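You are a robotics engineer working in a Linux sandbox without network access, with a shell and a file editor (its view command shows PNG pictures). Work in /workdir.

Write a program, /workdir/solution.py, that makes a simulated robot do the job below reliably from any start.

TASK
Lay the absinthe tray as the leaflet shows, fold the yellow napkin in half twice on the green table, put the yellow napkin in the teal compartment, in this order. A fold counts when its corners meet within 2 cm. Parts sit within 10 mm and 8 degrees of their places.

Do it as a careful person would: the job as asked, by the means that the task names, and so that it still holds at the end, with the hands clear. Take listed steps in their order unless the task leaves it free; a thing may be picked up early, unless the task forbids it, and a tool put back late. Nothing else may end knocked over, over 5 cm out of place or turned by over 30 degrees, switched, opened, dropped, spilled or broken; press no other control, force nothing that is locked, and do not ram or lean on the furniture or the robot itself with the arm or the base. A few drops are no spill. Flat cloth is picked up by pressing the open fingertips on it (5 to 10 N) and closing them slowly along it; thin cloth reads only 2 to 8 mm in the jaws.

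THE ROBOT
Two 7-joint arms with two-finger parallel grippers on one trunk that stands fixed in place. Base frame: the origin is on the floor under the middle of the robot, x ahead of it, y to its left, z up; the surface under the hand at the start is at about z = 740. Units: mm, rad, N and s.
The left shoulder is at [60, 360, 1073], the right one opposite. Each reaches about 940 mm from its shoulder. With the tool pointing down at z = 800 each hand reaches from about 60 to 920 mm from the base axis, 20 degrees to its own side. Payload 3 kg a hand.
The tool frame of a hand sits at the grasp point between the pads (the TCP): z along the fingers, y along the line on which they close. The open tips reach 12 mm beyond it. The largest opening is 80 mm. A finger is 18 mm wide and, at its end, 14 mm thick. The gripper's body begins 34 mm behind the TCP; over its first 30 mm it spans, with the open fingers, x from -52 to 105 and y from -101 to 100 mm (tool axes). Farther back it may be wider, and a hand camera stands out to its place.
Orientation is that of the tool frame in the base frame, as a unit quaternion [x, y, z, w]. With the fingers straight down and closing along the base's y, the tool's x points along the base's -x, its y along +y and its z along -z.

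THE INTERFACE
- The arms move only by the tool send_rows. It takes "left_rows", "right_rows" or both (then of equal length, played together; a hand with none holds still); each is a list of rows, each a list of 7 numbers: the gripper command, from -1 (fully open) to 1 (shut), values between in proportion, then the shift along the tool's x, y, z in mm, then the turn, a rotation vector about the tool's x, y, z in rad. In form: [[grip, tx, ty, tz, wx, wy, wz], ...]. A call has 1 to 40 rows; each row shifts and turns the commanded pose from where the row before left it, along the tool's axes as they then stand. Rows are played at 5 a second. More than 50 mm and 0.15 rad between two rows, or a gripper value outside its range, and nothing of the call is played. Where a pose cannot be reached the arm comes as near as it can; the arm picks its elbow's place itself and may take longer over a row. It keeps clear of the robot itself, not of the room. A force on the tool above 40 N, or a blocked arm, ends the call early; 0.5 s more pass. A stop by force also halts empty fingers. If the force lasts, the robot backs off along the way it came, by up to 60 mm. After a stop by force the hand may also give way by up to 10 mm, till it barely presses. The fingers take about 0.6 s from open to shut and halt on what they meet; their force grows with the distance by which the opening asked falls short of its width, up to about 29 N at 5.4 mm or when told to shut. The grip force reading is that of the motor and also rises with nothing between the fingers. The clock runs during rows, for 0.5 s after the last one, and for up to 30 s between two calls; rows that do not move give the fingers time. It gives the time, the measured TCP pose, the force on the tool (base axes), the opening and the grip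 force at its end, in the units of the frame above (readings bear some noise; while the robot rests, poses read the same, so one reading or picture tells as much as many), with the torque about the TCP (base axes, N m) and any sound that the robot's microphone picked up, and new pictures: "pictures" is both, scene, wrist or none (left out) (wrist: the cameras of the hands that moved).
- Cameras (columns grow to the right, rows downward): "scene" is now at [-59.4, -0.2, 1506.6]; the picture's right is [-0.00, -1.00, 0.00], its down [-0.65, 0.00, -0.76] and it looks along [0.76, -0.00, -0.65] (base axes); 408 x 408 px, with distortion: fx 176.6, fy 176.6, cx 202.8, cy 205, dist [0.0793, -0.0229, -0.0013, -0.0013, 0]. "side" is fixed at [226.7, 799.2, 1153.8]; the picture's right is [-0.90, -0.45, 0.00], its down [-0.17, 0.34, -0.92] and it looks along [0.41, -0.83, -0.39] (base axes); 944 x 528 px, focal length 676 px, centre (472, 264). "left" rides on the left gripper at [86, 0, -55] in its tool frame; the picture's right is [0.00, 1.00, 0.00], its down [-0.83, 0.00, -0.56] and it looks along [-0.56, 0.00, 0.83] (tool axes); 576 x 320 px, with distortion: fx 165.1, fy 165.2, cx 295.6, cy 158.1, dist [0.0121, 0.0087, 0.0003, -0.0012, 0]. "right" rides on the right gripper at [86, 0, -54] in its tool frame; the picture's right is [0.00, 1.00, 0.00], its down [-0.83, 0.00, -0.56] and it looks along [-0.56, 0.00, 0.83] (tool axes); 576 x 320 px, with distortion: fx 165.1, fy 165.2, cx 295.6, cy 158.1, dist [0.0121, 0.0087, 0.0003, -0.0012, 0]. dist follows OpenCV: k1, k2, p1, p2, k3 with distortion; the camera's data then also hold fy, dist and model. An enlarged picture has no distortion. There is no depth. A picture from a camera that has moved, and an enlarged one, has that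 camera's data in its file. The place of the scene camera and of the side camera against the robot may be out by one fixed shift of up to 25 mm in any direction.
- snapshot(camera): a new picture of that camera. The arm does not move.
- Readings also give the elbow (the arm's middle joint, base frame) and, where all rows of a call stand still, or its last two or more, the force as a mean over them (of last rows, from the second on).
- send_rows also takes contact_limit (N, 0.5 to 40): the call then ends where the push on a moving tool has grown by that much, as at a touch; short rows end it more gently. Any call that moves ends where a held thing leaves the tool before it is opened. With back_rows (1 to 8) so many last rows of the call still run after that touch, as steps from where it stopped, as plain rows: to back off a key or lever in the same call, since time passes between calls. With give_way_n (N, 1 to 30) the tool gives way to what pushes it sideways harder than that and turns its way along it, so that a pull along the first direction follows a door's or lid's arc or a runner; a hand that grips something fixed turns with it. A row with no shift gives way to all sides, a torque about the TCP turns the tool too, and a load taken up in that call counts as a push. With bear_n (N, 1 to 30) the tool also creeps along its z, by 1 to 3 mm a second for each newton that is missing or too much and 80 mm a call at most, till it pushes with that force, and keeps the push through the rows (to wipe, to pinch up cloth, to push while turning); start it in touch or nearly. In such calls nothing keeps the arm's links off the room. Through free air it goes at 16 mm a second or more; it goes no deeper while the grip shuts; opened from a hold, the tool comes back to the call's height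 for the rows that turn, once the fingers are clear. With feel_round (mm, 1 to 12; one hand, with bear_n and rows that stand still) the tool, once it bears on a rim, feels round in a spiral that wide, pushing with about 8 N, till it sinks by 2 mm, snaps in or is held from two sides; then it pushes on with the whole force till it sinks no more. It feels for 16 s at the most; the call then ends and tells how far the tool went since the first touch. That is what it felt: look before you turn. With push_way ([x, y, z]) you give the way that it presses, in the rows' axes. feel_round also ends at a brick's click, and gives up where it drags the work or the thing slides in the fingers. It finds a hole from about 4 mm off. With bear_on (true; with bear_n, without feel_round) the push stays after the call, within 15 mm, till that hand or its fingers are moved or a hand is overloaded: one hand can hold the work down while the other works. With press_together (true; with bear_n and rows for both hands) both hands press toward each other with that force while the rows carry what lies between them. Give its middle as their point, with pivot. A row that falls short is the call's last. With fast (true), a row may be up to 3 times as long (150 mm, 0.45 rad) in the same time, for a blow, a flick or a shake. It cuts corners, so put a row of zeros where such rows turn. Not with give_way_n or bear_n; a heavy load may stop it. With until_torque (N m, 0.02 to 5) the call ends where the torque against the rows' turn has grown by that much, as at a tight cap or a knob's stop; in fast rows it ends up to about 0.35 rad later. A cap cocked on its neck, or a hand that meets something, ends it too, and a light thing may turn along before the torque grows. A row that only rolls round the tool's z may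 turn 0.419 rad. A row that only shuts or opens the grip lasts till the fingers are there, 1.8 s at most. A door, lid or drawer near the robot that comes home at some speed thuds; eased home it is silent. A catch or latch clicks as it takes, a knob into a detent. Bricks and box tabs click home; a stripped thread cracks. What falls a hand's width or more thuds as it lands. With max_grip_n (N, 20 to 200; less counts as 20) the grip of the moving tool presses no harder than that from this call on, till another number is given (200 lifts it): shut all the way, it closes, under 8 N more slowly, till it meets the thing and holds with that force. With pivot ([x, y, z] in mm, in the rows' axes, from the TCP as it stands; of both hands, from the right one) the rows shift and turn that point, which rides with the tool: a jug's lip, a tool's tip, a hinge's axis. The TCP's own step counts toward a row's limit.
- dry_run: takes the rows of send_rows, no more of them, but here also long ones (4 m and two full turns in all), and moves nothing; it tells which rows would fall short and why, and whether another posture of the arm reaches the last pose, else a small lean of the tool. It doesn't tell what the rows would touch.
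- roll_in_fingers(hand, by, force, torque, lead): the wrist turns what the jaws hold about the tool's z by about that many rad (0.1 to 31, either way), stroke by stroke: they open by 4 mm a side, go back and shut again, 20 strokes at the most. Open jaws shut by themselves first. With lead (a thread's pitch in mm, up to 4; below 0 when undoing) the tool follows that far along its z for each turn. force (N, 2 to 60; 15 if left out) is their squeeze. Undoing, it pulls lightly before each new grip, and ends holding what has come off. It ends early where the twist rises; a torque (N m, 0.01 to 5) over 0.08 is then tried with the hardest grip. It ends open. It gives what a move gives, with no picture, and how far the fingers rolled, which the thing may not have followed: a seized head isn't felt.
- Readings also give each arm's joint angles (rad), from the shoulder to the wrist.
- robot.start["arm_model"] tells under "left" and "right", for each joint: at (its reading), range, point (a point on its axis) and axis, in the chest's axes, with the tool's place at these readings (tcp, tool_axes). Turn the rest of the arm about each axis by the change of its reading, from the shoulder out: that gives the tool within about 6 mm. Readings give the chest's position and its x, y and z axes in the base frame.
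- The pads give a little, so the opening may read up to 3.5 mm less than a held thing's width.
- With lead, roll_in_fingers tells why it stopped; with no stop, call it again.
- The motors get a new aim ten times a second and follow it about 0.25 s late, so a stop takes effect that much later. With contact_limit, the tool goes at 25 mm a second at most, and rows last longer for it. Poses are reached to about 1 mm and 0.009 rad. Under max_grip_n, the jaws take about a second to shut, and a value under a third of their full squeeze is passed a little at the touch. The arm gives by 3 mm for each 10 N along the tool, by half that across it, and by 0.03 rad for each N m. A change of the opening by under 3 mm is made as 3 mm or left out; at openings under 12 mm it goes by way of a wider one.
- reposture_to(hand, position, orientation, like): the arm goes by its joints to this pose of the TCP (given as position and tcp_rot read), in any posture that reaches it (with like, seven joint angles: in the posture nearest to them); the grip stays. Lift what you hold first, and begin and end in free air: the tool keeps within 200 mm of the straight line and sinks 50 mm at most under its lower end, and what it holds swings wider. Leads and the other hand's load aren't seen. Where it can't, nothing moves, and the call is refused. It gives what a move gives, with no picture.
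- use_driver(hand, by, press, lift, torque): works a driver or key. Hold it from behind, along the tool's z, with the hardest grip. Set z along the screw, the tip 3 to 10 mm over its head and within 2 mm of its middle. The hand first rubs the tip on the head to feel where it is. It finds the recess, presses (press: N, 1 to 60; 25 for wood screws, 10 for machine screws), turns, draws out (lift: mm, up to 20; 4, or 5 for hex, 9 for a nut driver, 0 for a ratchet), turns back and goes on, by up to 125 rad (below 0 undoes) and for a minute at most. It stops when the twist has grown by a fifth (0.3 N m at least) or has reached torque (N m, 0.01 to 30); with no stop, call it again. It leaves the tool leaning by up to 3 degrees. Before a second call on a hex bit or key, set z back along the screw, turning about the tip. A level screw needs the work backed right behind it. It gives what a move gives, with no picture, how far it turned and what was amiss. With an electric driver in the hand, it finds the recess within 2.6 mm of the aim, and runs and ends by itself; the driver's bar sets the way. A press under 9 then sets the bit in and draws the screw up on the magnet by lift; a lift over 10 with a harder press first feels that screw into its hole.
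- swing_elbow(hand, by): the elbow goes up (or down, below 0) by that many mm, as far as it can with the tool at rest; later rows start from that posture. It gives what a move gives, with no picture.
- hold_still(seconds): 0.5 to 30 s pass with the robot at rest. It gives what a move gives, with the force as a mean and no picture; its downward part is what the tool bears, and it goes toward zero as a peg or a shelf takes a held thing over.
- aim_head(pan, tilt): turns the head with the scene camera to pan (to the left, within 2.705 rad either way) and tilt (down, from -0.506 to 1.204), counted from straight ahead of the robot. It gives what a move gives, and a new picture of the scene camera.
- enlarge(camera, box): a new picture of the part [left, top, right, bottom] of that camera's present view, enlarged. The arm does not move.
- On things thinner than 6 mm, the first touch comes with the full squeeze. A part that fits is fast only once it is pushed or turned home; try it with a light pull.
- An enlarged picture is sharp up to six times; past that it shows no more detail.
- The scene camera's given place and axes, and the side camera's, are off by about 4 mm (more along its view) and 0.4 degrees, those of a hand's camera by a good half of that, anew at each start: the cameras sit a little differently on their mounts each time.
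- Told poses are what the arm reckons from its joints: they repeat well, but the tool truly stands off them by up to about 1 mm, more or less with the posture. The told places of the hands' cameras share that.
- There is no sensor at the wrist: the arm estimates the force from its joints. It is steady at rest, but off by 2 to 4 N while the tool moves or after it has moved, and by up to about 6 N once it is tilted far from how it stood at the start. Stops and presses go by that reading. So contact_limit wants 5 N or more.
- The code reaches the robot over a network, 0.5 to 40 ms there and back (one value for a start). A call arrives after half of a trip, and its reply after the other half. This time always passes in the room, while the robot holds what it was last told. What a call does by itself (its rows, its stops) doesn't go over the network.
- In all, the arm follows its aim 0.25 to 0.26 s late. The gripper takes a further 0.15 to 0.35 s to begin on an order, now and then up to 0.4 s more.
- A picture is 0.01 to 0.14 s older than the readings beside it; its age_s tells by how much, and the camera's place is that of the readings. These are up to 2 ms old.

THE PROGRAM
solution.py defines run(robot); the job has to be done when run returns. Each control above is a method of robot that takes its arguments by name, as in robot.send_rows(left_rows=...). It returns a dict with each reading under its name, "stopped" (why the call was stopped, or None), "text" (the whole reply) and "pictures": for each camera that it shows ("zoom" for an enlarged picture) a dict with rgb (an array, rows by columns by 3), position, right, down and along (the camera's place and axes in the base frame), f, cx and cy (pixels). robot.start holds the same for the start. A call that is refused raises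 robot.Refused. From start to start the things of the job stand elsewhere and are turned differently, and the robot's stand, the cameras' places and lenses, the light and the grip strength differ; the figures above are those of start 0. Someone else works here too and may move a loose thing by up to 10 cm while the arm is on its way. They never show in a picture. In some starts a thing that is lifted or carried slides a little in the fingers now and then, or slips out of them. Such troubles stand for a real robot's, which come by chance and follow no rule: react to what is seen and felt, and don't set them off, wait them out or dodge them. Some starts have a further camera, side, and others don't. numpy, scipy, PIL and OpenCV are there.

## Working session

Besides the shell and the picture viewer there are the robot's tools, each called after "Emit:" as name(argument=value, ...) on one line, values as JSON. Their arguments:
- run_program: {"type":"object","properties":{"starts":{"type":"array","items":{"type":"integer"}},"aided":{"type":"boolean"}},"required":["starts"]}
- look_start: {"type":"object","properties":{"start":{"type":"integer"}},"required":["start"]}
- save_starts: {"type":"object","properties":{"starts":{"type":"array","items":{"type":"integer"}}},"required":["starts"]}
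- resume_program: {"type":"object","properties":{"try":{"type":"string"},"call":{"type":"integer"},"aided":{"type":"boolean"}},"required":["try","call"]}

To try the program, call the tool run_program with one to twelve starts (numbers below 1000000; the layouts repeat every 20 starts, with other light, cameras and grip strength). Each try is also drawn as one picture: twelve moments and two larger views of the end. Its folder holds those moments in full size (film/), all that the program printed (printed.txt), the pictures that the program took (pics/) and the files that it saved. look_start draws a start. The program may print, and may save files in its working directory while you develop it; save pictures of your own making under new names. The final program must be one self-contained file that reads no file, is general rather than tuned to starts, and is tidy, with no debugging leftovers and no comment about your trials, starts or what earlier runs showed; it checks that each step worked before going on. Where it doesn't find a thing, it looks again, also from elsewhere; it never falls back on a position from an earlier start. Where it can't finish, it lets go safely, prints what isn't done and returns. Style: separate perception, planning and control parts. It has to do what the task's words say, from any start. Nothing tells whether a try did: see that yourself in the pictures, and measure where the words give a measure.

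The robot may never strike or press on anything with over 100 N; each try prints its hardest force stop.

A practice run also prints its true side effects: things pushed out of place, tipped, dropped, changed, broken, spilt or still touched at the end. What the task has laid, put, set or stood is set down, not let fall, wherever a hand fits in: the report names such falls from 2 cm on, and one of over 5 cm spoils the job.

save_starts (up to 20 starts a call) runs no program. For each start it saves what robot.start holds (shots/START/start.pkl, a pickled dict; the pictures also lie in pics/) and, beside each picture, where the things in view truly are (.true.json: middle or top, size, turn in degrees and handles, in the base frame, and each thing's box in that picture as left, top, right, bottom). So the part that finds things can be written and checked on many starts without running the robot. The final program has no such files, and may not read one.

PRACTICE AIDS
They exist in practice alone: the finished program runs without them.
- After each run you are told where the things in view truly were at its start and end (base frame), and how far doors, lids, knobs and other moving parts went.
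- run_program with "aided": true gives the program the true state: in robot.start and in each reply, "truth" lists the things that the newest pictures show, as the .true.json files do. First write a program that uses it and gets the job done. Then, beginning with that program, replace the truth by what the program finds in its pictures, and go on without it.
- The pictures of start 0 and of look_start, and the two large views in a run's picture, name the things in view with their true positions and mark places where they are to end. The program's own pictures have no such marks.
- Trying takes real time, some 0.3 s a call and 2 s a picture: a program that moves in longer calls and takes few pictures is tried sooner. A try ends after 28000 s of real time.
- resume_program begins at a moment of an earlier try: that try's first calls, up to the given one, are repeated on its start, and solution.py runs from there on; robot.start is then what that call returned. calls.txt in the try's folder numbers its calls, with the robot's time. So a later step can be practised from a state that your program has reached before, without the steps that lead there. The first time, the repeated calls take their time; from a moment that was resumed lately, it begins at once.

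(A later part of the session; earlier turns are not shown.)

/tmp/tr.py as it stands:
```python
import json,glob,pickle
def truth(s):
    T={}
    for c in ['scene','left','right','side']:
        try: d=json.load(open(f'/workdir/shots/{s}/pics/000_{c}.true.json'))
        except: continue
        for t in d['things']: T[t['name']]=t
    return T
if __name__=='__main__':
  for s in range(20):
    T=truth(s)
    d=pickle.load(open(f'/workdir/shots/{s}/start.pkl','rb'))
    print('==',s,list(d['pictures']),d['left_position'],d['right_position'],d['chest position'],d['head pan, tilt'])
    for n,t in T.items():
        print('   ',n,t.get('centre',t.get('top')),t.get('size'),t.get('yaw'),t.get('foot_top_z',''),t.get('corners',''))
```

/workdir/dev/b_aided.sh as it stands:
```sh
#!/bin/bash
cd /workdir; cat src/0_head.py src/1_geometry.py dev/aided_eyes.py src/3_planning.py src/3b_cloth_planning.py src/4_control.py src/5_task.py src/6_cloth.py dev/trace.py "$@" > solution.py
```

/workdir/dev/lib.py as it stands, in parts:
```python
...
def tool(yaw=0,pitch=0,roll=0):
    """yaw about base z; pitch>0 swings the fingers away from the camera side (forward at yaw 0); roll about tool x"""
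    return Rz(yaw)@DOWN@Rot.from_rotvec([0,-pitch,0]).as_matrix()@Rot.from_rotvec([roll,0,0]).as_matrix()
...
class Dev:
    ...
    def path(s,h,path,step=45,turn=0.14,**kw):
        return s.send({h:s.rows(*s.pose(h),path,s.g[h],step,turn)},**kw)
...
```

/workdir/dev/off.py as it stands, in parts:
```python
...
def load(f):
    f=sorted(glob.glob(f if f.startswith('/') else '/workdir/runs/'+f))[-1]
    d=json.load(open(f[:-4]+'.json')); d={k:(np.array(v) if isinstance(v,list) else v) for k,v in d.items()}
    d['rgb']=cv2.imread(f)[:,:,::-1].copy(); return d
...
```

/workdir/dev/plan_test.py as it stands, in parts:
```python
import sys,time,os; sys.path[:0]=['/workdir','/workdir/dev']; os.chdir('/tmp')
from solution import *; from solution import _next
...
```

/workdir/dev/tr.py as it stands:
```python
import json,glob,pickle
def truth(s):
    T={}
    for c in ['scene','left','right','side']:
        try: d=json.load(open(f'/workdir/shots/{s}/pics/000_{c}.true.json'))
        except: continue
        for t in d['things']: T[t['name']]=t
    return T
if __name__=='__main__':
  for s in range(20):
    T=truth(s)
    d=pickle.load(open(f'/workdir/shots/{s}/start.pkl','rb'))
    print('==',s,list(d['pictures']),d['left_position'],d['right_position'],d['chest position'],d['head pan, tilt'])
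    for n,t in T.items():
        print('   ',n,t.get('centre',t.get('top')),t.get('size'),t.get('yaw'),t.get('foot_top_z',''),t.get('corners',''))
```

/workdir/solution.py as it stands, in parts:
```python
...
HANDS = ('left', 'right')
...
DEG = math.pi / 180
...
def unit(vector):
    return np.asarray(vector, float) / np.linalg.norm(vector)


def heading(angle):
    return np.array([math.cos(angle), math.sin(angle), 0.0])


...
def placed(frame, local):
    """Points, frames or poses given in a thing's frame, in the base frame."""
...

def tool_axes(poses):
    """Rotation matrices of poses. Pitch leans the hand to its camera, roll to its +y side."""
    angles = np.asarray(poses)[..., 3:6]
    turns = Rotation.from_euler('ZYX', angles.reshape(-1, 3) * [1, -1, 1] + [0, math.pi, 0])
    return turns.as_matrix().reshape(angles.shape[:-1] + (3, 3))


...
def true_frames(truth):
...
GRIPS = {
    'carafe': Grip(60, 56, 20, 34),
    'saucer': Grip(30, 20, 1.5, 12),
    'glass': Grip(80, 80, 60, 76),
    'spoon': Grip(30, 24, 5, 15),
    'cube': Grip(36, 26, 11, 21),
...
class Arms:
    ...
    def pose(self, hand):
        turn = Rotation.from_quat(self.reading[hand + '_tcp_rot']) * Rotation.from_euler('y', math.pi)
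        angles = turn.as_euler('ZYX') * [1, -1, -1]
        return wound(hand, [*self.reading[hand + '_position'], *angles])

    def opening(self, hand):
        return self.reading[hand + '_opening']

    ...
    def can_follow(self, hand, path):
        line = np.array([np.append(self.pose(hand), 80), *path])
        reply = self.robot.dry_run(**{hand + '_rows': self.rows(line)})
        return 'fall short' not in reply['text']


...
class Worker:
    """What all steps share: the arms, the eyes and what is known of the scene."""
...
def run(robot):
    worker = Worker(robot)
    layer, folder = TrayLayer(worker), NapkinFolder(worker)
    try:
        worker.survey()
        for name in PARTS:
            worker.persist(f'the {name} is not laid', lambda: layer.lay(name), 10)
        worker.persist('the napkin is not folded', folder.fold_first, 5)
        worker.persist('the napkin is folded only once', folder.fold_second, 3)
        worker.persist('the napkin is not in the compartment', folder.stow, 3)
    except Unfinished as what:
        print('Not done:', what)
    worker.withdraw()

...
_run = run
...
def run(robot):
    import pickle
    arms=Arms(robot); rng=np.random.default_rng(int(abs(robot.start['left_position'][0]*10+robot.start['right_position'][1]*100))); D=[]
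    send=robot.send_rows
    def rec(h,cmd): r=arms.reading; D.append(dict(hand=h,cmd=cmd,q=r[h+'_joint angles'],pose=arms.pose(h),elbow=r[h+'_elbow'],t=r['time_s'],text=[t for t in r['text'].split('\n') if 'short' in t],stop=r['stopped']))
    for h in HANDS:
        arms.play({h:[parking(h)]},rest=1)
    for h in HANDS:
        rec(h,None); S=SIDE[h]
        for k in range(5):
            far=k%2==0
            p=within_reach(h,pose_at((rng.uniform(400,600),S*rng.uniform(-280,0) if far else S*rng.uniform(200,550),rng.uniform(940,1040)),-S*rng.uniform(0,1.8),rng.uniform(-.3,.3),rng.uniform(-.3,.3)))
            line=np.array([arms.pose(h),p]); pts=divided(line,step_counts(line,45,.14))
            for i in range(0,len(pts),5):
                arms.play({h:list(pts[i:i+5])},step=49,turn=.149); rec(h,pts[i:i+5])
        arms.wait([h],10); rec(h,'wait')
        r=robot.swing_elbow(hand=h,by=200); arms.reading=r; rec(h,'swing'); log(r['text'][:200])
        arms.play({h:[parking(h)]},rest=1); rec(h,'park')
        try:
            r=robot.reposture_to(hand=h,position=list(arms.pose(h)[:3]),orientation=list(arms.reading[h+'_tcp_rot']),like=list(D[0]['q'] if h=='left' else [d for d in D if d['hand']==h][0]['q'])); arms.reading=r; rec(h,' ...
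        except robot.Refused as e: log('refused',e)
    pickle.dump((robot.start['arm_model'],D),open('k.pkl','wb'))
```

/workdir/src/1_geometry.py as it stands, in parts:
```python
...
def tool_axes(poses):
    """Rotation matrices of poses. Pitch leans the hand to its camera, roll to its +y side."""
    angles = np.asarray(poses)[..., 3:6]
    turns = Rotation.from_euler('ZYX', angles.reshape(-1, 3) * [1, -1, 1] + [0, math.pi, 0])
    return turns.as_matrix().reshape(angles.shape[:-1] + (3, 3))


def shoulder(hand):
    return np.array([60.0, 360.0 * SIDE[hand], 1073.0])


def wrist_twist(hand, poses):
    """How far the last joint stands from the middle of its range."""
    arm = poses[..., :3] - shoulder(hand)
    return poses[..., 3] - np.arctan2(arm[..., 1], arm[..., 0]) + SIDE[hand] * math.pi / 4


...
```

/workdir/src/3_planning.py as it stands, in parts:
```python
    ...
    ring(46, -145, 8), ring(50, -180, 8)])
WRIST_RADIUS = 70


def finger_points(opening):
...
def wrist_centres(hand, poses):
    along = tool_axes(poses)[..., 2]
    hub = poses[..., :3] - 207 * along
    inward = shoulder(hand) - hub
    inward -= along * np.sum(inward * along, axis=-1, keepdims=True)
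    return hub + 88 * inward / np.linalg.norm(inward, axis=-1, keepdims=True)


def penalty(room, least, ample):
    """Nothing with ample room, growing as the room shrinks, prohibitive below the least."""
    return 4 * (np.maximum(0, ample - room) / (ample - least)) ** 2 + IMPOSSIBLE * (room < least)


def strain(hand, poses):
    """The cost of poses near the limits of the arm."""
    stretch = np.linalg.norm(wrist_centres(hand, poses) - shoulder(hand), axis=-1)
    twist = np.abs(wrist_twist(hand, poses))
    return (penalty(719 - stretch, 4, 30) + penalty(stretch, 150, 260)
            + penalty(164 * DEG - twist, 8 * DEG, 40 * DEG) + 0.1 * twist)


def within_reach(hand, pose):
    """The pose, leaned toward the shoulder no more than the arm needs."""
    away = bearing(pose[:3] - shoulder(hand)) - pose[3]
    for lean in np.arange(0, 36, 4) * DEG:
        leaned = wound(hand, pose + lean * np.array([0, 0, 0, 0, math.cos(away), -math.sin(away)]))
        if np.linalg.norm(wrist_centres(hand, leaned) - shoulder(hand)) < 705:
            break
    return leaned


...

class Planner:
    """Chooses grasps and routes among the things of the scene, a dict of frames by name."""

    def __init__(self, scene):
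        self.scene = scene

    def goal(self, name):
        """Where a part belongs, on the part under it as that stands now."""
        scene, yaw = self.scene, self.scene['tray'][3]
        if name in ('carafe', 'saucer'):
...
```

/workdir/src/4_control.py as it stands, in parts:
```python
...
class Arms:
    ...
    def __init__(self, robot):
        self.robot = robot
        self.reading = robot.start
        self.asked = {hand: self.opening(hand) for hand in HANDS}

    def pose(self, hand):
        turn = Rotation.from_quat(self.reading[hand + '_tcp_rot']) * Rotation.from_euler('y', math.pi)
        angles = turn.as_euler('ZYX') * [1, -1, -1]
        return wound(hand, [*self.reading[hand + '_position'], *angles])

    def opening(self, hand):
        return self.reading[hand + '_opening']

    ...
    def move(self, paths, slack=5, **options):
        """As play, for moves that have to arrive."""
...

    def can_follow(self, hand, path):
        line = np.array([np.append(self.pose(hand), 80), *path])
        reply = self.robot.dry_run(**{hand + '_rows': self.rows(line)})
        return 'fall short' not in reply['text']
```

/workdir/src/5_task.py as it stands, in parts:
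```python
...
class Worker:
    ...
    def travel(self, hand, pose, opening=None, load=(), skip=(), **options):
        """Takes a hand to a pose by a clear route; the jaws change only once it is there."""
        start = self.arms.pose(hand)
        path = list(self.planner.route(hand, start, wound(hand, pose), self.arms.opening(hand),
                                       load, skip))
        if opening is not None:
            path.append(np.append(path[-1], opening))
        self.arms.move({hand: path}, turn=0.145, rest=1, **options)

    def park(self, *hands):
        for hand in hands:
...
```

```bash
cd /workdir; cat > dev/fake.py <<'E'
"""kinematic rehearsal of the whole program with a joint-level arm model"""
import sys,os,pickle,time; sys.path[:0]=['/workdir','/workdir/dev']; os.makedirs('/tmp/fake',exist_ok=True); os.chdir('/tmp/fake')
from solution import *
import solution
from tr import truth
np.set_printoptions(precision=2,suppress=True,linewidth=200)
class Chain:
    def __init__(s,m): s.at=np.array(m['at']); s.P=np.array(m['point'])+[0,0,1073]; s.A=np.array([unit(a) for a in m['axis']]); s.tcp=np.array(m['tcp'])+[0,0,1073]; s.R=np.array(m['tool_axes']).T; s.range=np.array(m['range'])
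    def fk(s,q):
        R=np.eye(3); t=np.zeros(3); P=[];A=[]
        for p,a,Ri in zip(s.P,s.A,Rotation.from_rotvec(s.A*(q-s.at)[:,None]).as_matrix()):
            P.append(R@p+t); A.append(R@a); t=t+R@(p-Ri@p); R=R@Ri
        x=R@s.tcp+t; P=np.array(P); A=np.array(A); s.pts=P
        return x,R@s.R,np.vstack([np.cross(A,x-P).T/1000,A.T])
    def step(s,q,X,RR,n=3):
        for i in range(n):
            x,R,J=s.fk(q); e=np.r_[(X-x)/1000,Rotation.from_matrix(RR@R.T).as_rotvec()]
            d=J.T@np.linalg.solve(J@J.T+1e-4*np.eye(6),e); d*=min(1,.25/max(1e-9,np.abs(d).max())); q=np.clip(q+d,*s.range.T)
        return q
class Refused(Exception): pass
class Fake:
    Refused=Refused
    def __init__(s,k):
        s.start=pickle.load(open(f'/workdir/shots/{k}/start.pkl','rb')); s.T=list(truth(k).values()); s.start['truth']=s.T; s.r=dict(s.start); s.calls=0; s.rows=0; s.rep=0; s.thick=3
        s.C={h:Chain(s.start['arm_model'][h]) for h in HANDS}; s.hist=[]; s.tag=''; s.short=0
    def put(s,h,q):
        x,R,_=s.C[h].fk(q); s.r[h+'_joint angles']=q; s.r[h+'_position']=x; s.r[h+'_tcp_rot']=Rotation.from_matrix(R).as_quat(); s.r[h+'_elbow']=s.C[h].pts[3]; s.hist.append((s.tag,h,q.copy(),x,s.C[h].pts[3].copy()))
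    def send_rows(s,**kw):
        s.calls+=1; s.r['text']=''; s.r['stopped']=None
        for h in HANDS:
            X=np.array(s.r[h+'_position']); R=Rotation.from_quat(s.r[h+'_tcp_rot']); q=np.array(s.r[h+'_joint angles'])
            for row in kw.get(h+'_rows',[]):
                assert np.linalg.norm(row[1:4])<=50 and np.linalg.norm(row[4:])<=.15,row
                for k in range(2):
                    q=s.C[h].step(q,X+R.apply(row[1:4])*(k+1)/2,(R*Rotation.from_rotvec(np.array(row[4:])*(k+1)/2)).as_matrix(),2+k)
                X=X+R.apply(row[1:4]); R=R*Rotation.from_rotvec(row[4:]); s.put(h,q); s.r[h+'_opening']=max(s.thick,40*(1-row[0])); s.rows+=1
                if np.linalg.norm(X-s.r[h+'_position'])>6: s.r['text']='fall short'; s.short+=1; print('   SHORT',s.tag,h,q,X); break
        return dict(s.r)
    def dry_run(s,**kw): return dict(text='')
    def reposture_to(s,hand,position,orientation,like):
        s.rep+=1; d=np.abs(np.array(like)-s.r[hand+'_joint angles']).max()
        if d>1.5: print('   big reposture',s.tag,hand,np.array(s.r[hand+'_joint angles']),np.array(position))
        s.put(hand,s.C[hand].step(np.array(like),np.array(position),Rotation.from_quat(orientation).as_matrix(),30)); return dict(s.r)
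class FakeEyes:
    def __init__(s,robot,arms):
        s.robot=robot; s.scene=true_frames(robot.T); s.napkin=s.scene.pop('napkin'); s.arms=arms
        s.scene.setdefault('leaflet',np.array([s.scene['table'][0]+420,0,740,0.])); s.scene.setdefault('rest',placed(s.scene['spoon'],(-19,0,-18,math.pi/2)))
    def find(s,h,n,span): s.robot.thick=sum(GRIPS[n][2:])/2; return s.scene[n]
    def before_setting_down(s,h,n,held,f): return held
    def flat_napkin(s,h,P): s.robot.thick=3; return s.napkin
    def napkin_sides(s,c): return c
    def strip(s,h,P): return np.array([*P[:2]-75*heading(-45*DEG)[:2],741,-45*DEG])
    def corner_spread(s,P): return 18
    def folded(s,h,P): return P-[100,0,0],P+[110,0,0]
    def loose_corners_from_head(s,P): return P
    def overhang(s,h,P): return P
    def napkin_in_tray(s,h,P): return True
    def __getattr__(s,n): return lambda *a,**k: None
solution.Eyes=FakeEyes
_p=Worker.persist
def persist(self,what,step,tries): self.arms.robot.tag=what[4:].replace(' is not','').replace(' is folded only once','2')[:10]; _p(self,what,step,min(tries,4))
Worker.persist=persist
if __name__=='__main__':
  for k in (map(int,sys.argv[1:]) if sys.argv[1:] else range(20)):
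    r=Fake(k); t=time.time(); solution._run(r); out={}
    for tag,h,q,x,e in r.hist:
        m=np.minimum(q-r.C[h].range[:,0],r.C[h].range[:,1]-q); m[3]+=.2; j=m.argmin()
        if m[j]<out.get(tag,(9,))[0]: out[tag]=(m[j],h[0]+str(j+1))
    print(k,'calls',r.calls,'rows',r.rows,'rep',r.rep,' '.join('%s:%.2f(%s)'%(t_[:8].replace(' ','_'),*v) for t_,v in out.items() if v[0]<.4),'j1/3/5 max',np.abs([h[2][[0,2,4]] for h in r.hist]).max(0),'%.0fs'%(time.time()-t),flush=True)
    pickle.dump(r.hist,open(f'h{k}.pkl','wb'))
E
bash dev/b_aided.sh; (python3 dev/fake.py 0 1 2 3 4 5 6 7 8 9 > /tmp/a.txt 2>&1 & python3 dev/fake.py 10 11 12 13 14 15 16 17 18 19 >/tmp/b.txt 2>&1; wait); cat /tmp/a.txt /tmp/b.txt | awk '/SHORT/{n++; if(n>2) next} !/SHORT|looking/{n=0} !/looking/{print}' | cut -c1-220
```

```text
0 calls 151 rows 1669 rep 0 napkin_i:0.18(l1) j1/3/5 max [2.69 2.29 0.95] 4s
   SHORT napkin2 left [-1.95 -0.34  2.86  2.53  1.17  0.05 -0.99] [401.68  47.83 810.5 ]
   SHORT napkin2 left [-1.96 -0.37  2.86  2.51  1.28  0.06 -1.11] [407.69  55.96 802.67]
Not done: the napkin is folded only once
1 calls 204 rows 2319 rep 0 napkin2:0.00(l3) j1/3/5 max [2.7  2.86 1.28] 6s
2 calls 125 rows 1489 rep 0 glass_la:0.35(r4) j1/3/5 max [2.06 1.36 2.23] 3s
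   SHORT saucer lai right [-1.3   0.61  0.91  2.07 -2.86 -0.58 -0.11] [ 505.77 -442.34  914.7 ]
   SHORT saucer lai right [-1.27  0.52  0.85  2.07 -2.73 -0.58 -0.19] [ 512.11 -443.63  940.  ]
Not done: the saucer is not laid
3 calls 51 rows 690 rep 0 saucer_l:0.00(r5) j1/3/5 max [1.77 1.75 2.86] 2s
4 calls 179 rows 1929 rep 0 napkin_i:0.23(l1) j1/3/5 max [2.63 2.24 1.07] 7s
   SHORT napkin2 right [ 2.86 -1.24 -2.16  1.57 -0.87  0.96 -1.43] [622.41  -0.13 760.  ]
   SHORT napkin2 right [ 2.86 -1.26 -2.13  1.51 -0.88  1.01 -1.45] [637.09   3.13 771.33]
Not done: the napkin is folded only once
5 calls 174 rows 2033 rep 0 napkin2:0.00(r1) j1/3/5 max [2.86 2.25 1.51] 4s
   SHORT glass laid right [ 0.36  0.16 -0.51  2.24 -2.86 -0.39  1.42] [ 502.34 -405.69  926.97]
   SHORT glass laid right [ 0.42  0.14 -0.57  2.23 -2.86 -0.43  1.46] [ 506.93 -393.09  943.54]
Not done: the glass is not laid
6 calls 51 rows 541 rep 0 saucer_l:0.04(r5) glass_la:0.00(r5) j1/3/5 max [2.7  2.29 2.86] 1s
   SHORT napkin2 left [ 2.86 -0.34 -2.68  2.69  0.04 -0.08 -0.63] [483.49 229.1  801.  ]
   SHORT napkin2 left [ 2.86 -0.33 -2.67  2.69  0.19 -0.08 -0.74] [483.49 229.1  801.  ]
Not done: the napkin is folded only once
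7 calls 120 rows 1388 rep 0 saucer_l:0.38(r4) napkin2:0.00(l1) j1/3/5 max [2.86 2.68 1.02] 3s
8 calls 165 rows 1856 rep 0 spoon_la:0.30(l3) napkin_f:0.30(l3) napkin_i:0.24(l3) j1/3/5 max [2.37 2.62 2.16] 7s
   SHORT glass laid right [-0.89  0.02  0.54  2.41 -2.86 -0.35  1.25] [ 437.42 -472.53  926.97]
   SHORT glass laid right [-0.9  -0.2   0.5   2.26 -2.81 -0.58  1.25] [ 446.95 -457.58 1060.  ]
Not done: the glass is not laid
9 calls 50 rows 519 rep 0 saucer_l:0.00(r5) glass_la:0.00(r5) j1/3/5 max [2.09 1.67 2.86] 1s
10 calls 139 rows 1627 rep 0 napkin2:0.35(l6) napkin_i:0.32(r4) j1/3/5 max [1.08 1.17 1.99] 3s
11 calls 165 rows 1875 rep 0 glass_la:0.21(l1) spoon_la:0.21(l1) cube_lai:0.32(r2) napkin_f:0.31(l2) napkin_i:0.16(r6) j1/3/5 max [2.65 2.25 1.42] 6s
   SHORT saucer lai right [-1.91 -0.31  2.86  2.76  0.67 -0.39 -1.55] [389.02 -68.76 834.77]
   SHORT saucer lai right [-2.15 -0.33  2.56  2.91 -0.29 -0.58 -1.26] [ 427.62 -177.8   834.77]
Not done: the saucer is not laid
12 calls 79 rows 900 rep 0 carafe_l:0.29(r4) saucer_l:0.00(r3) j1/3/5 max [2.86 2.86 2.86] 3s
   SHORT saucer lai right [-0.31  0.12  0.57  2.45 -2.86  0.03  1.29] [ 484.51 -222.53  887.31]
   SHORT saucer lai right [-0.45  0.    0.75  2.41 -2.86 -0.12  1.51] [ 484.37 -213.8   940.  ]
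Not done: the saucer is not laid
13 calls 51 rows 666 rep 0 saucer_l:0.00(r5) j1/3/5 max [1.51 1.87 2.86] 2s
14 calls 138 rows 1623 rep 0 carafe_l:0.38(r2) saucer_l:0.33(r2) spoon_la:0.32(r2) j1/3/5 max [1.65 1.42 2.08] 3s
15 calls 151 rows 1737 rep 0 cube_lai:0.30(r2) j1/3/5 max [1.63 1.21 2.1 ] 6s
   SHORT napkin2 left [-2.04 -0.12  2.86  2.82  0.77 -0.07 -0.54] [332.82  61.9  835.5 ]
   SHORT napkin2 left [-0.37  0.04  1.02  2.91 -0.09 -0.04 -0.05] [362.28 110.31 846.  ]
Not done: the napkin is folded only once
16 calls 131 rows 1564 rep 0 spoon_la:0.38(r2) napkin2:0.00(l3) j1/3/5 max [2.71 2.86 2.07] 3s
   SHORT napkin2 right [ 2.86 -0.99 -2.09  1.57 -0.67  1.05 -1.24] [627.65  39.72 904.25]
   SHORT napkin2 right [ 2.86 -0.82 -2.19  1.72 -0.52  0.93 -1.22] [616.39  13.37 910.88]
Not done: the napkin is folded only once
17 calls 123 rows 1381 rep 0 saucer_l:0.20(r5) glass_la:0.35(r5) napkin2:0.00(r1) j1/3/5 max [2.86 2.48 2.66] 4s
18 calls 152 rows 1697 rep 0 saucer_l:0.32(r2) glass_la:0.37(r2) spoon_la:0.33(l4) cube_lai:0.32(r2) napkin_f:0.15(r2) napkin2:0.24(r2) napkin_i:0.01(r2) j1/3/5 max [2.4  2.43 1.99] 5s
   SHORT napkin2 right [ 2.86 -1.32 -2.11  1.44 -0.92  1.05 -1.46] [650.     0.27 763.5 ]
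   SHORT napkin2 right [ 2.86 -1.33 -2.09  1.44 -0.94  1.06 -1.46] [650.     0.27 763.5 ]
Not done: the napkin is folded only once
19 calls 181 rows 2066 rep 0 napkin2:0.00(r1) j1/3/5 max [2.86 2.25 1.17] 4s
```

```bash
cd /workdir; python3 - <<'E'
p='src/3_planning.py'; s=open(p).read()
s=s.replace('''class Planner:
''','''class Linkage:
    """The joints of one arm, in the chest's axes."""

    def __init__(self, model):
        self.rest, self.points, self.tcp = (np.array(model[key]) for key in ('at', 'point', 'tcp'))
        self.axes = np.array([unit(axis) for axis in model['axis']])

    def forward(self, angles):
        """The tool's place (m), its turn and the Jacobian."""
        turn, shift, points, axes = np.eye(3), np.zeros(3), [], []
        joints = Rotation.from_rotvec(self.axes * (angles - self.rest)[:, None]).as_matrix()
        for point, axis, joint in zip(self.points, self.axes, joints):
            points.append(turn @ point + shift)
            axes.append(turn @ axis)
            shift, turn = shift + turn @ (point - joint @ point), turn @ joint
        tcp = turn @ self.tcp + shift
        return tcp / 1000, turn, np.hstack([np.cross(axes, tcp - points) / 1000, axes]).T

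    def unwinding(self, angles):
        """Postures, a small step apart, that untwist upper arm and forearm under a still tool."""
        place, turn, _ = self.forward(angles)
        postures = [angles]
        for _ in range(120):
            here, turned, jacobian = self.forward(angles)
            error = np.append(place - here, Rotation.from_matrix(turn @ turned.T).as_rotvec())
            free = np.linalg.svd(jacobian)[2][-1]
            slope = np.clip(free @ (angles * [0, 0, 1, 0, 0.6, 0, 0]), -0.05, 0.05)
            angles = angles + np.linalg.lstsq(jacobian, error, rcond=0.003)[0] - slope * free
            if np.abs(angles - postures[-1]).max() > 0.3:
                postures.append(angles)
            if abs(slope) < 0.01:
                break
        return postures[1:]


class Planner:
''')
open(p,'w').write(s)
p='src/4_control.py'; s=open(p).read()
s=s.replace('''        self.asked = {hand: self.opening(hand) for hand in HANDS}
''','''        self.asked = {hand: self.opening(hand) for hand in HANDS}
        self.linkages = {hand: Linkage(robot.start['arm_model'][hand]) for hand in HANDS}
''')
s=s.replace('''    def can_follow(''','''    def unwind(self, hand):
        """Long moves wind an arm toward the ends of its joints; this takes the twist out."""
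        place, turn = list(self.reading[hand + '_position']), list(self.reading[hand + '_tcp_rot'])
        for posture in self.linkages[hand].unwinding(np.array(self.reading[hand + '_joint angles'])):
            try:
                self.reading = self.robot.reposture_to(hand=hand, position=place, orientation=turn,
                                                       like=posture.tolist())
            except self.robot.Refused:
                break

    def can_follow(''')
open(p,'w').write(s)
p='src/5_task.py'; s=open(p).read()
s=s.replace('''        start = self.arms.pose(hand)
        path = list(''','''        self.arms.unwind(hand)
        start = self.arms.pose(hand)
        path = list(''')
s=s.replace('''        self.arms.move({hand: path}, turn=0.145, rest=1, **options)
''','''        self.arms.move({hand: path}, turn=0.145, rest=1, **options)
        self.arms.unwind(hand)
''')
open(p,'w').write(s)
p='dev/fake.py'; s=open(p).read()
s=s.replace('''        if d>1.5:''','''        q0=np.array(s.r[hand+'_joint angles']); q1=s.C[hand].step(np.array(like),np.array(position),Rotation.from_quat(orientation).as_matrix(),10); s.dev=max(getattr(s,'dev',0),np.linalg.norm(s.C[hand].fk((q0+q1)/2)[0]-position))
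        if d>1.5:''').replace("'rep',r.rep,","'rep',r.rep,'dev %.0f'%getattr(r,'dev',0),")
open(p,'w').write(s)
E
cat > dev/fk.sh <<'E'
cd /workdir; bash dev/b_aided.sh; (python3 dev/fake.py 0 1 2 3 4 5 6 7 8 9 > /tmp/a.txt 2>&1 & python3 dev/fake.py 10 11 12 13 14 15 16 17 18 19 >/tmp/b.txt 2>&1; wait); cat /tmp/a.txt /tmp/b.txt | awk '/SHORT/{n++; if(n>2) next} !/SHORT|looking/{n=0} !/looking/{print}' | cut -c1-220
E
export OMP_NUM_THREADS=1; bash dev/fk.sh
```

```text
0 calls 151 rows 1667 rep 12 dev 7  j1/3/5 max [1.26 1.04 1.48] 5s
1 calls 165 rows 1778 rep 17 dev 6 napkin2:0.38(l6) napkin_i:0.40(l4) j1/3/5 max [1.19 1.37 1.67] 6s
2 calls 125 rows 1489 rep 13 dev 6 glass_la:0.34(r4) spoon_la:0.36(l7) j1/3/5 max [1.45 0.77 2.22] 4s
   SHORT saucer lai right [ 1.43  0.61 -0.91  2.54 -0.89 -0.58 -0.63] [441.88 -35.13 831.13]
   SHORT saucer lai right [ 1.36  0.66 -0.81  2.53 -0.76 -0.58 -0.73] [444.51 -41.45 802.8 ]
Not done: the saucer is not laid
3 calls 81 rows 929 rep 10 dev 5 saucer_l:0.00(r6) j1/3/5 max [1.46 0.92 0.96] 3s
4 calls 179 rows 1929 rep 14 dev 6  j1/3/5 max [1.21 0.63 1.77] 8s
5 calls 138 rows 1596 rep 14 dev 7  j1/3/5 max [1.4  0.86 1.45] 4s
   SHORT saucer lai right [ 1.13  0.69 -0.74  2.27 -1.   -0.58 -0.61] [523.91 -24.38 831.13]
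   SHORT saucer lai right [-2.1  -1.73  0.99  1.47  1.57  2.3  -0.75] [ 655.78 -213.1  1030.33]
Not done: the saucer is not laid
6 calls 52 rows 625 rep 13 dev 14 saucer_l:0.00(r6) j1/3/5 max [2.63 2.53 1.7 ] 2s
7 calls 133 rows 1534 rep 15 dev 7 saucer_l:0.38(r4) napkin2:0.36(l4) j1/3/5 max [1.49 1.22 1.66] 3s
8 calls 165 rows 1858 rep 18 dev 6  j1/3/5 max [1.18 0.67 2.15] 7s
   SHORT saucer lai right [ 1.01  0.52 -0.67  2.57 -0.78 -0.58 -0.96] [ 490.8  -103.32  834.97]
   SHORT saucer lai right [ 0.97  0.56 -0.62  2.56 -0.72 -0.58 -1.01] [ 490.93 -110.74  812.5 ]
9 calls 174 rows 1998 rep 30 dev 7 saucer_l:0.00(r6) glass_la:0.00(r7) j1/3/5 max [2.62 2.53 2.43] 7s
10 calls 139 rows 1627 rep 27 dev 10 glass_la:0.30(r3) napkin2:0.35(l6) napkin_i:0.31(r4) j1/3/5 max [2.29 2.56 2.  ] 4s
11 calls 165 rows 1875 rep 16 dev 6 cube_lai:0.36(r2) j1/3/5 max [1.06 0.66 2.09] 7s
   SHORT saucer lai right [ 0.35  0.18  0.09  2.51 -2.86  0.1   1.48] [ 427.62 -177.8   834.77]
   SHORT saucer lai right [ 0.32  0.18  0.11  2.51 -2.86  0.1   1.46] [ 427.62 -177.8   834.77]
Not done: the saucer is not laid
12 calls 76 rows 960 rep 13 dev 5 carafe_l:0.26(r4) saucer_l:0.00(r5) j1/3/5 max [1.3  0.8  2.86] 3s
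   SHORT saucer lai right [ 1.83  1.01 -1.26  2.41 -1.04 -0.58  0.28] [459.92 -19.56 831.13]
   SHORT saucer lai right [ 2.86  0.24 -2.24  2.58 -0.57  0.17 -0.65] [ 470.1  -31.4 1020. ]
Not done: the saucer is not laid
13 calls 50 rows 627 rep 8 dev 6 saucer_l:0.00(r6) j1/3/5 max [2.86 2.47 1.67] 3s
14 calls 138 rows 1625 rep 19 dev 6 carafe_l:0.40(r2) saucer_l:0.17(r7) glass_la:0.20(r7) j1/3/5 max [1.65 1.28 2.09] 3s
15 calls 151 rows 1733 rep 14 dev 6 cube_lai:0.36(r2) j1/3/5 max [1.1  0.74 2.09] 6s
   SHORT napkin2 left [-2.04 -0.12  2.86  2.82  0.78 -0.07 -0.55] [332.82  61.9  835.5 ]
   SHORT napkin2 left [-0.39  0.4   1.36  2.31  2.35 -0.58 -2.39] [369.35  74.95 930.5 ]
16 calls 153 rows 1809 rep 15 dev 7 napkin2:0.00(l3) napkin_i:0.39(l4) j1/3/5 max [2.45 2.86 2.41] 4s
17 calls 137 rows 1577 rep 19 dev 7 saucer_l:0.12(r5) glass_la:0.33(r4) j1/3/5 max [1.54 1.23 2.74] 5s
18 calls 152 rows 1695 rep 20 dev 6 spoon_la:0.33(l4) napkin2:0.38(l6) j1/3/5 max [1.29 0.67 1.93] 5s
19 calls 145 rows 1625 rep 14 dev 6  j1/3/5 max [1.31 0.88 1.61] 4s
```

```bash
cd /workdir; python3 - <<'E'
p='src/3_planning.py'; s=open(p).read()
a=s.index('def strain'); b=s.index('def within_reach')
s=s[:a]+'''def strain(hand, poses):
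    """The cost of poses near the limits of the arm, taken with its elbow up."""
    arm = wrist_centres(hand, poses) - shoulder(hand)
    stretch = np.linalg.norm(arm, axis=-1)
    twist = np.abs(wrist_twist(hand, poses))
    cosine = (FOREARM ** 2 + stretch ** 2 - UPPER_ARM ** 2) / (2 * FOREARM * stretch)
    forearm_dip = np.arccos(np.minimum(cosine, 1)) - np.arcsin(arm[..., 2] / stretch) + 12 * DEG
    along = tool_axes(poses)[..., 2]
    outward = np.sum(along[..., :2] * arm[..., :2], axis=-1) / np.hypot(arm[..., 0], arm[..., 1])
    bend = np.arctan2(-along[..., 2], outward) - forearm_dip
    return (penalty(719 - stretch, 4, 30) + penalty(stretch, 150, 260) + penalty(bend, -0.45, 0.05)
            + penalty(164 * DEG - twist, 8 * DEG, 40 * DEG) + 0.1 * twist)


'''+s[b:]
s=s.replace("WRIST_RADIUS = 70\n","WRIST_RADIUS = 70\nUPPER_ARM, FOREARM = 326.6, 392.8\n")
open(p,'w').write(s)
E
export OMP_NUM_THREADS=1; bash dev/fk.sh
```

```text
0 calls 151 rows 1667 rep 12 dev 7  j1/3/5 max [1.26 1.04 1.48] 5s
1 calls 165 rows 1778 rep 17 dev 6 napkin2:0.38(l6) napkin_i:0.40(l4) j1/3/5 max [1.19 1.37 1.67] 6s
2 calls 125 rows 1506 rep 21 dev 25 saucer_l:0.00(r7) glass_la:0.00(r7) spoon_la:0.36(l7) j1/3/5 max [1.76 1.46 1.46] 4s
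3 calls 139 rows 1652 rep 20 dev 7 saucer_l:0.37(r4) j1/3/5 max [2.01 1.44 1.77] 6s
4 calls 179 rows 1927 rep 13 dev 6  j1/3/5 max [1.21 0.63 1.77] 8s
5 calls 138 rows 1596 rep 14 dev 7  j1/3/5 max [1.4  0.86 1.45] 4s
6 calls 139 rows 1646 rep 23 dev 7 saucer_l:0.00(r7) glass_la:0.00(r7) j1/3/5 max [1.37 1.33 1.32] 6s
7 calls 133 rows 1534 rep 15 dev 7 saucer_l:0.38(r4) napkin2:0.36(l4) j1/3/5 max [1.49 1.22 1.66] 4s
   SHORT napkin in  right [ 1.64  1.03 -1.19  1.96 -1.92 -0.58  1.42] [480.84 -16.57 827.24]
   SHORT napkin in  right [ 1.67  0.99 -1.23  1.95 -2.02 -0.58  1.49] [492.47 -18.3  858.28]
Not done: the napkin is not in the compartment
8 calls 176 rows 2010 rep 20 dev 6 napkin_i:0.00(r6) j1/3/5 max [1.72 1.71 2.39] 8s
9 calls 146 rows 1671 rep 11 dev 6  j1/3/5 max [1.2  0.65 1.76] 6s
10 calls 139 rows 1619 rep 16 dev 6 napkin_f:0.34(r4) napkin2:0.28(l6) napkin_i:0.39(l1) j1/3/5 max [2.47 2.19 1.81] 4s
11 calls 165 rows 1869 rep 16 dev 6 cube_lai:0.36(r2) j1/3/5 max [1.01 0.66 1.83] 7s
   SHORT saucer lai right [-1.87  0.57  1.03  2.25 -2.86 -0.58 -0.25] [ 390.49 -563.32  914.81]
   SHORT saucer lai right [-1.8   0.5   0.92  2.27 -2.71 -0.58 -0.4 ] [ 398.99 -567.3   918.01]
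Not done: the saucer is not laid
12 calls 50 rows 644 rep 13 dev 8 carafe_l:0.26(r4) saucer_l:0.00(r5) j1/3/5 max [2.86 2.86 2.86] 2s
13 calls 153 rows 1738 rep 22 dev 12 saucer_l:0.00(r7) glass_la:0.00(r7) spoon_la:0.36(l7) j1/3/5 max [1.83 1.45 1.76] 6s
14 calls 138 rows 1617 rep 18 dev 6 carafe_l:0.40(r2) saucer_l:0.13(r7) glass_la:0.15(r7) j1/3/5 max [1.61 1.24 1.77] 3s
15 calls 151 rows 1727 rep 14 dev 6 cube_lai:0.36(r2) j1/3/5 max [1.1  0.74 1.83] 6s
   SHORT napkin2 left [-2.04 -0.12  2.86  2.82  0.78 -0.07 -0.55] [332.82  61.9  835.5 ]
   SHORT napkin2 left [-0.39  0.4   1.36  2.31  2.35 -0.58 -2.39] [369.35  74.95 930.5 ]
16 calls 153 rows 1809 rep 15 dev 7 napkin2:0.00(l3) napkin_i:0.39(l4) j1/3/5 max [2.45 2.86 2.41] 4s
17 calls 137 rows 1579 rep 17 dev 7  j1/3/5 max [1.48 0.83 1.25] 5s
18 calls 152 rows 1687 rep 20 dev 6 spoon_la:0.33(l4) napkin_i:0.40(l4) j1/3/5 max [1.17 1.1  1.79] 6s
19 calls 145 rows 1625 rep 14 dev 6  j1/3/5 max [1.31 0.88 1.61] 4s
```

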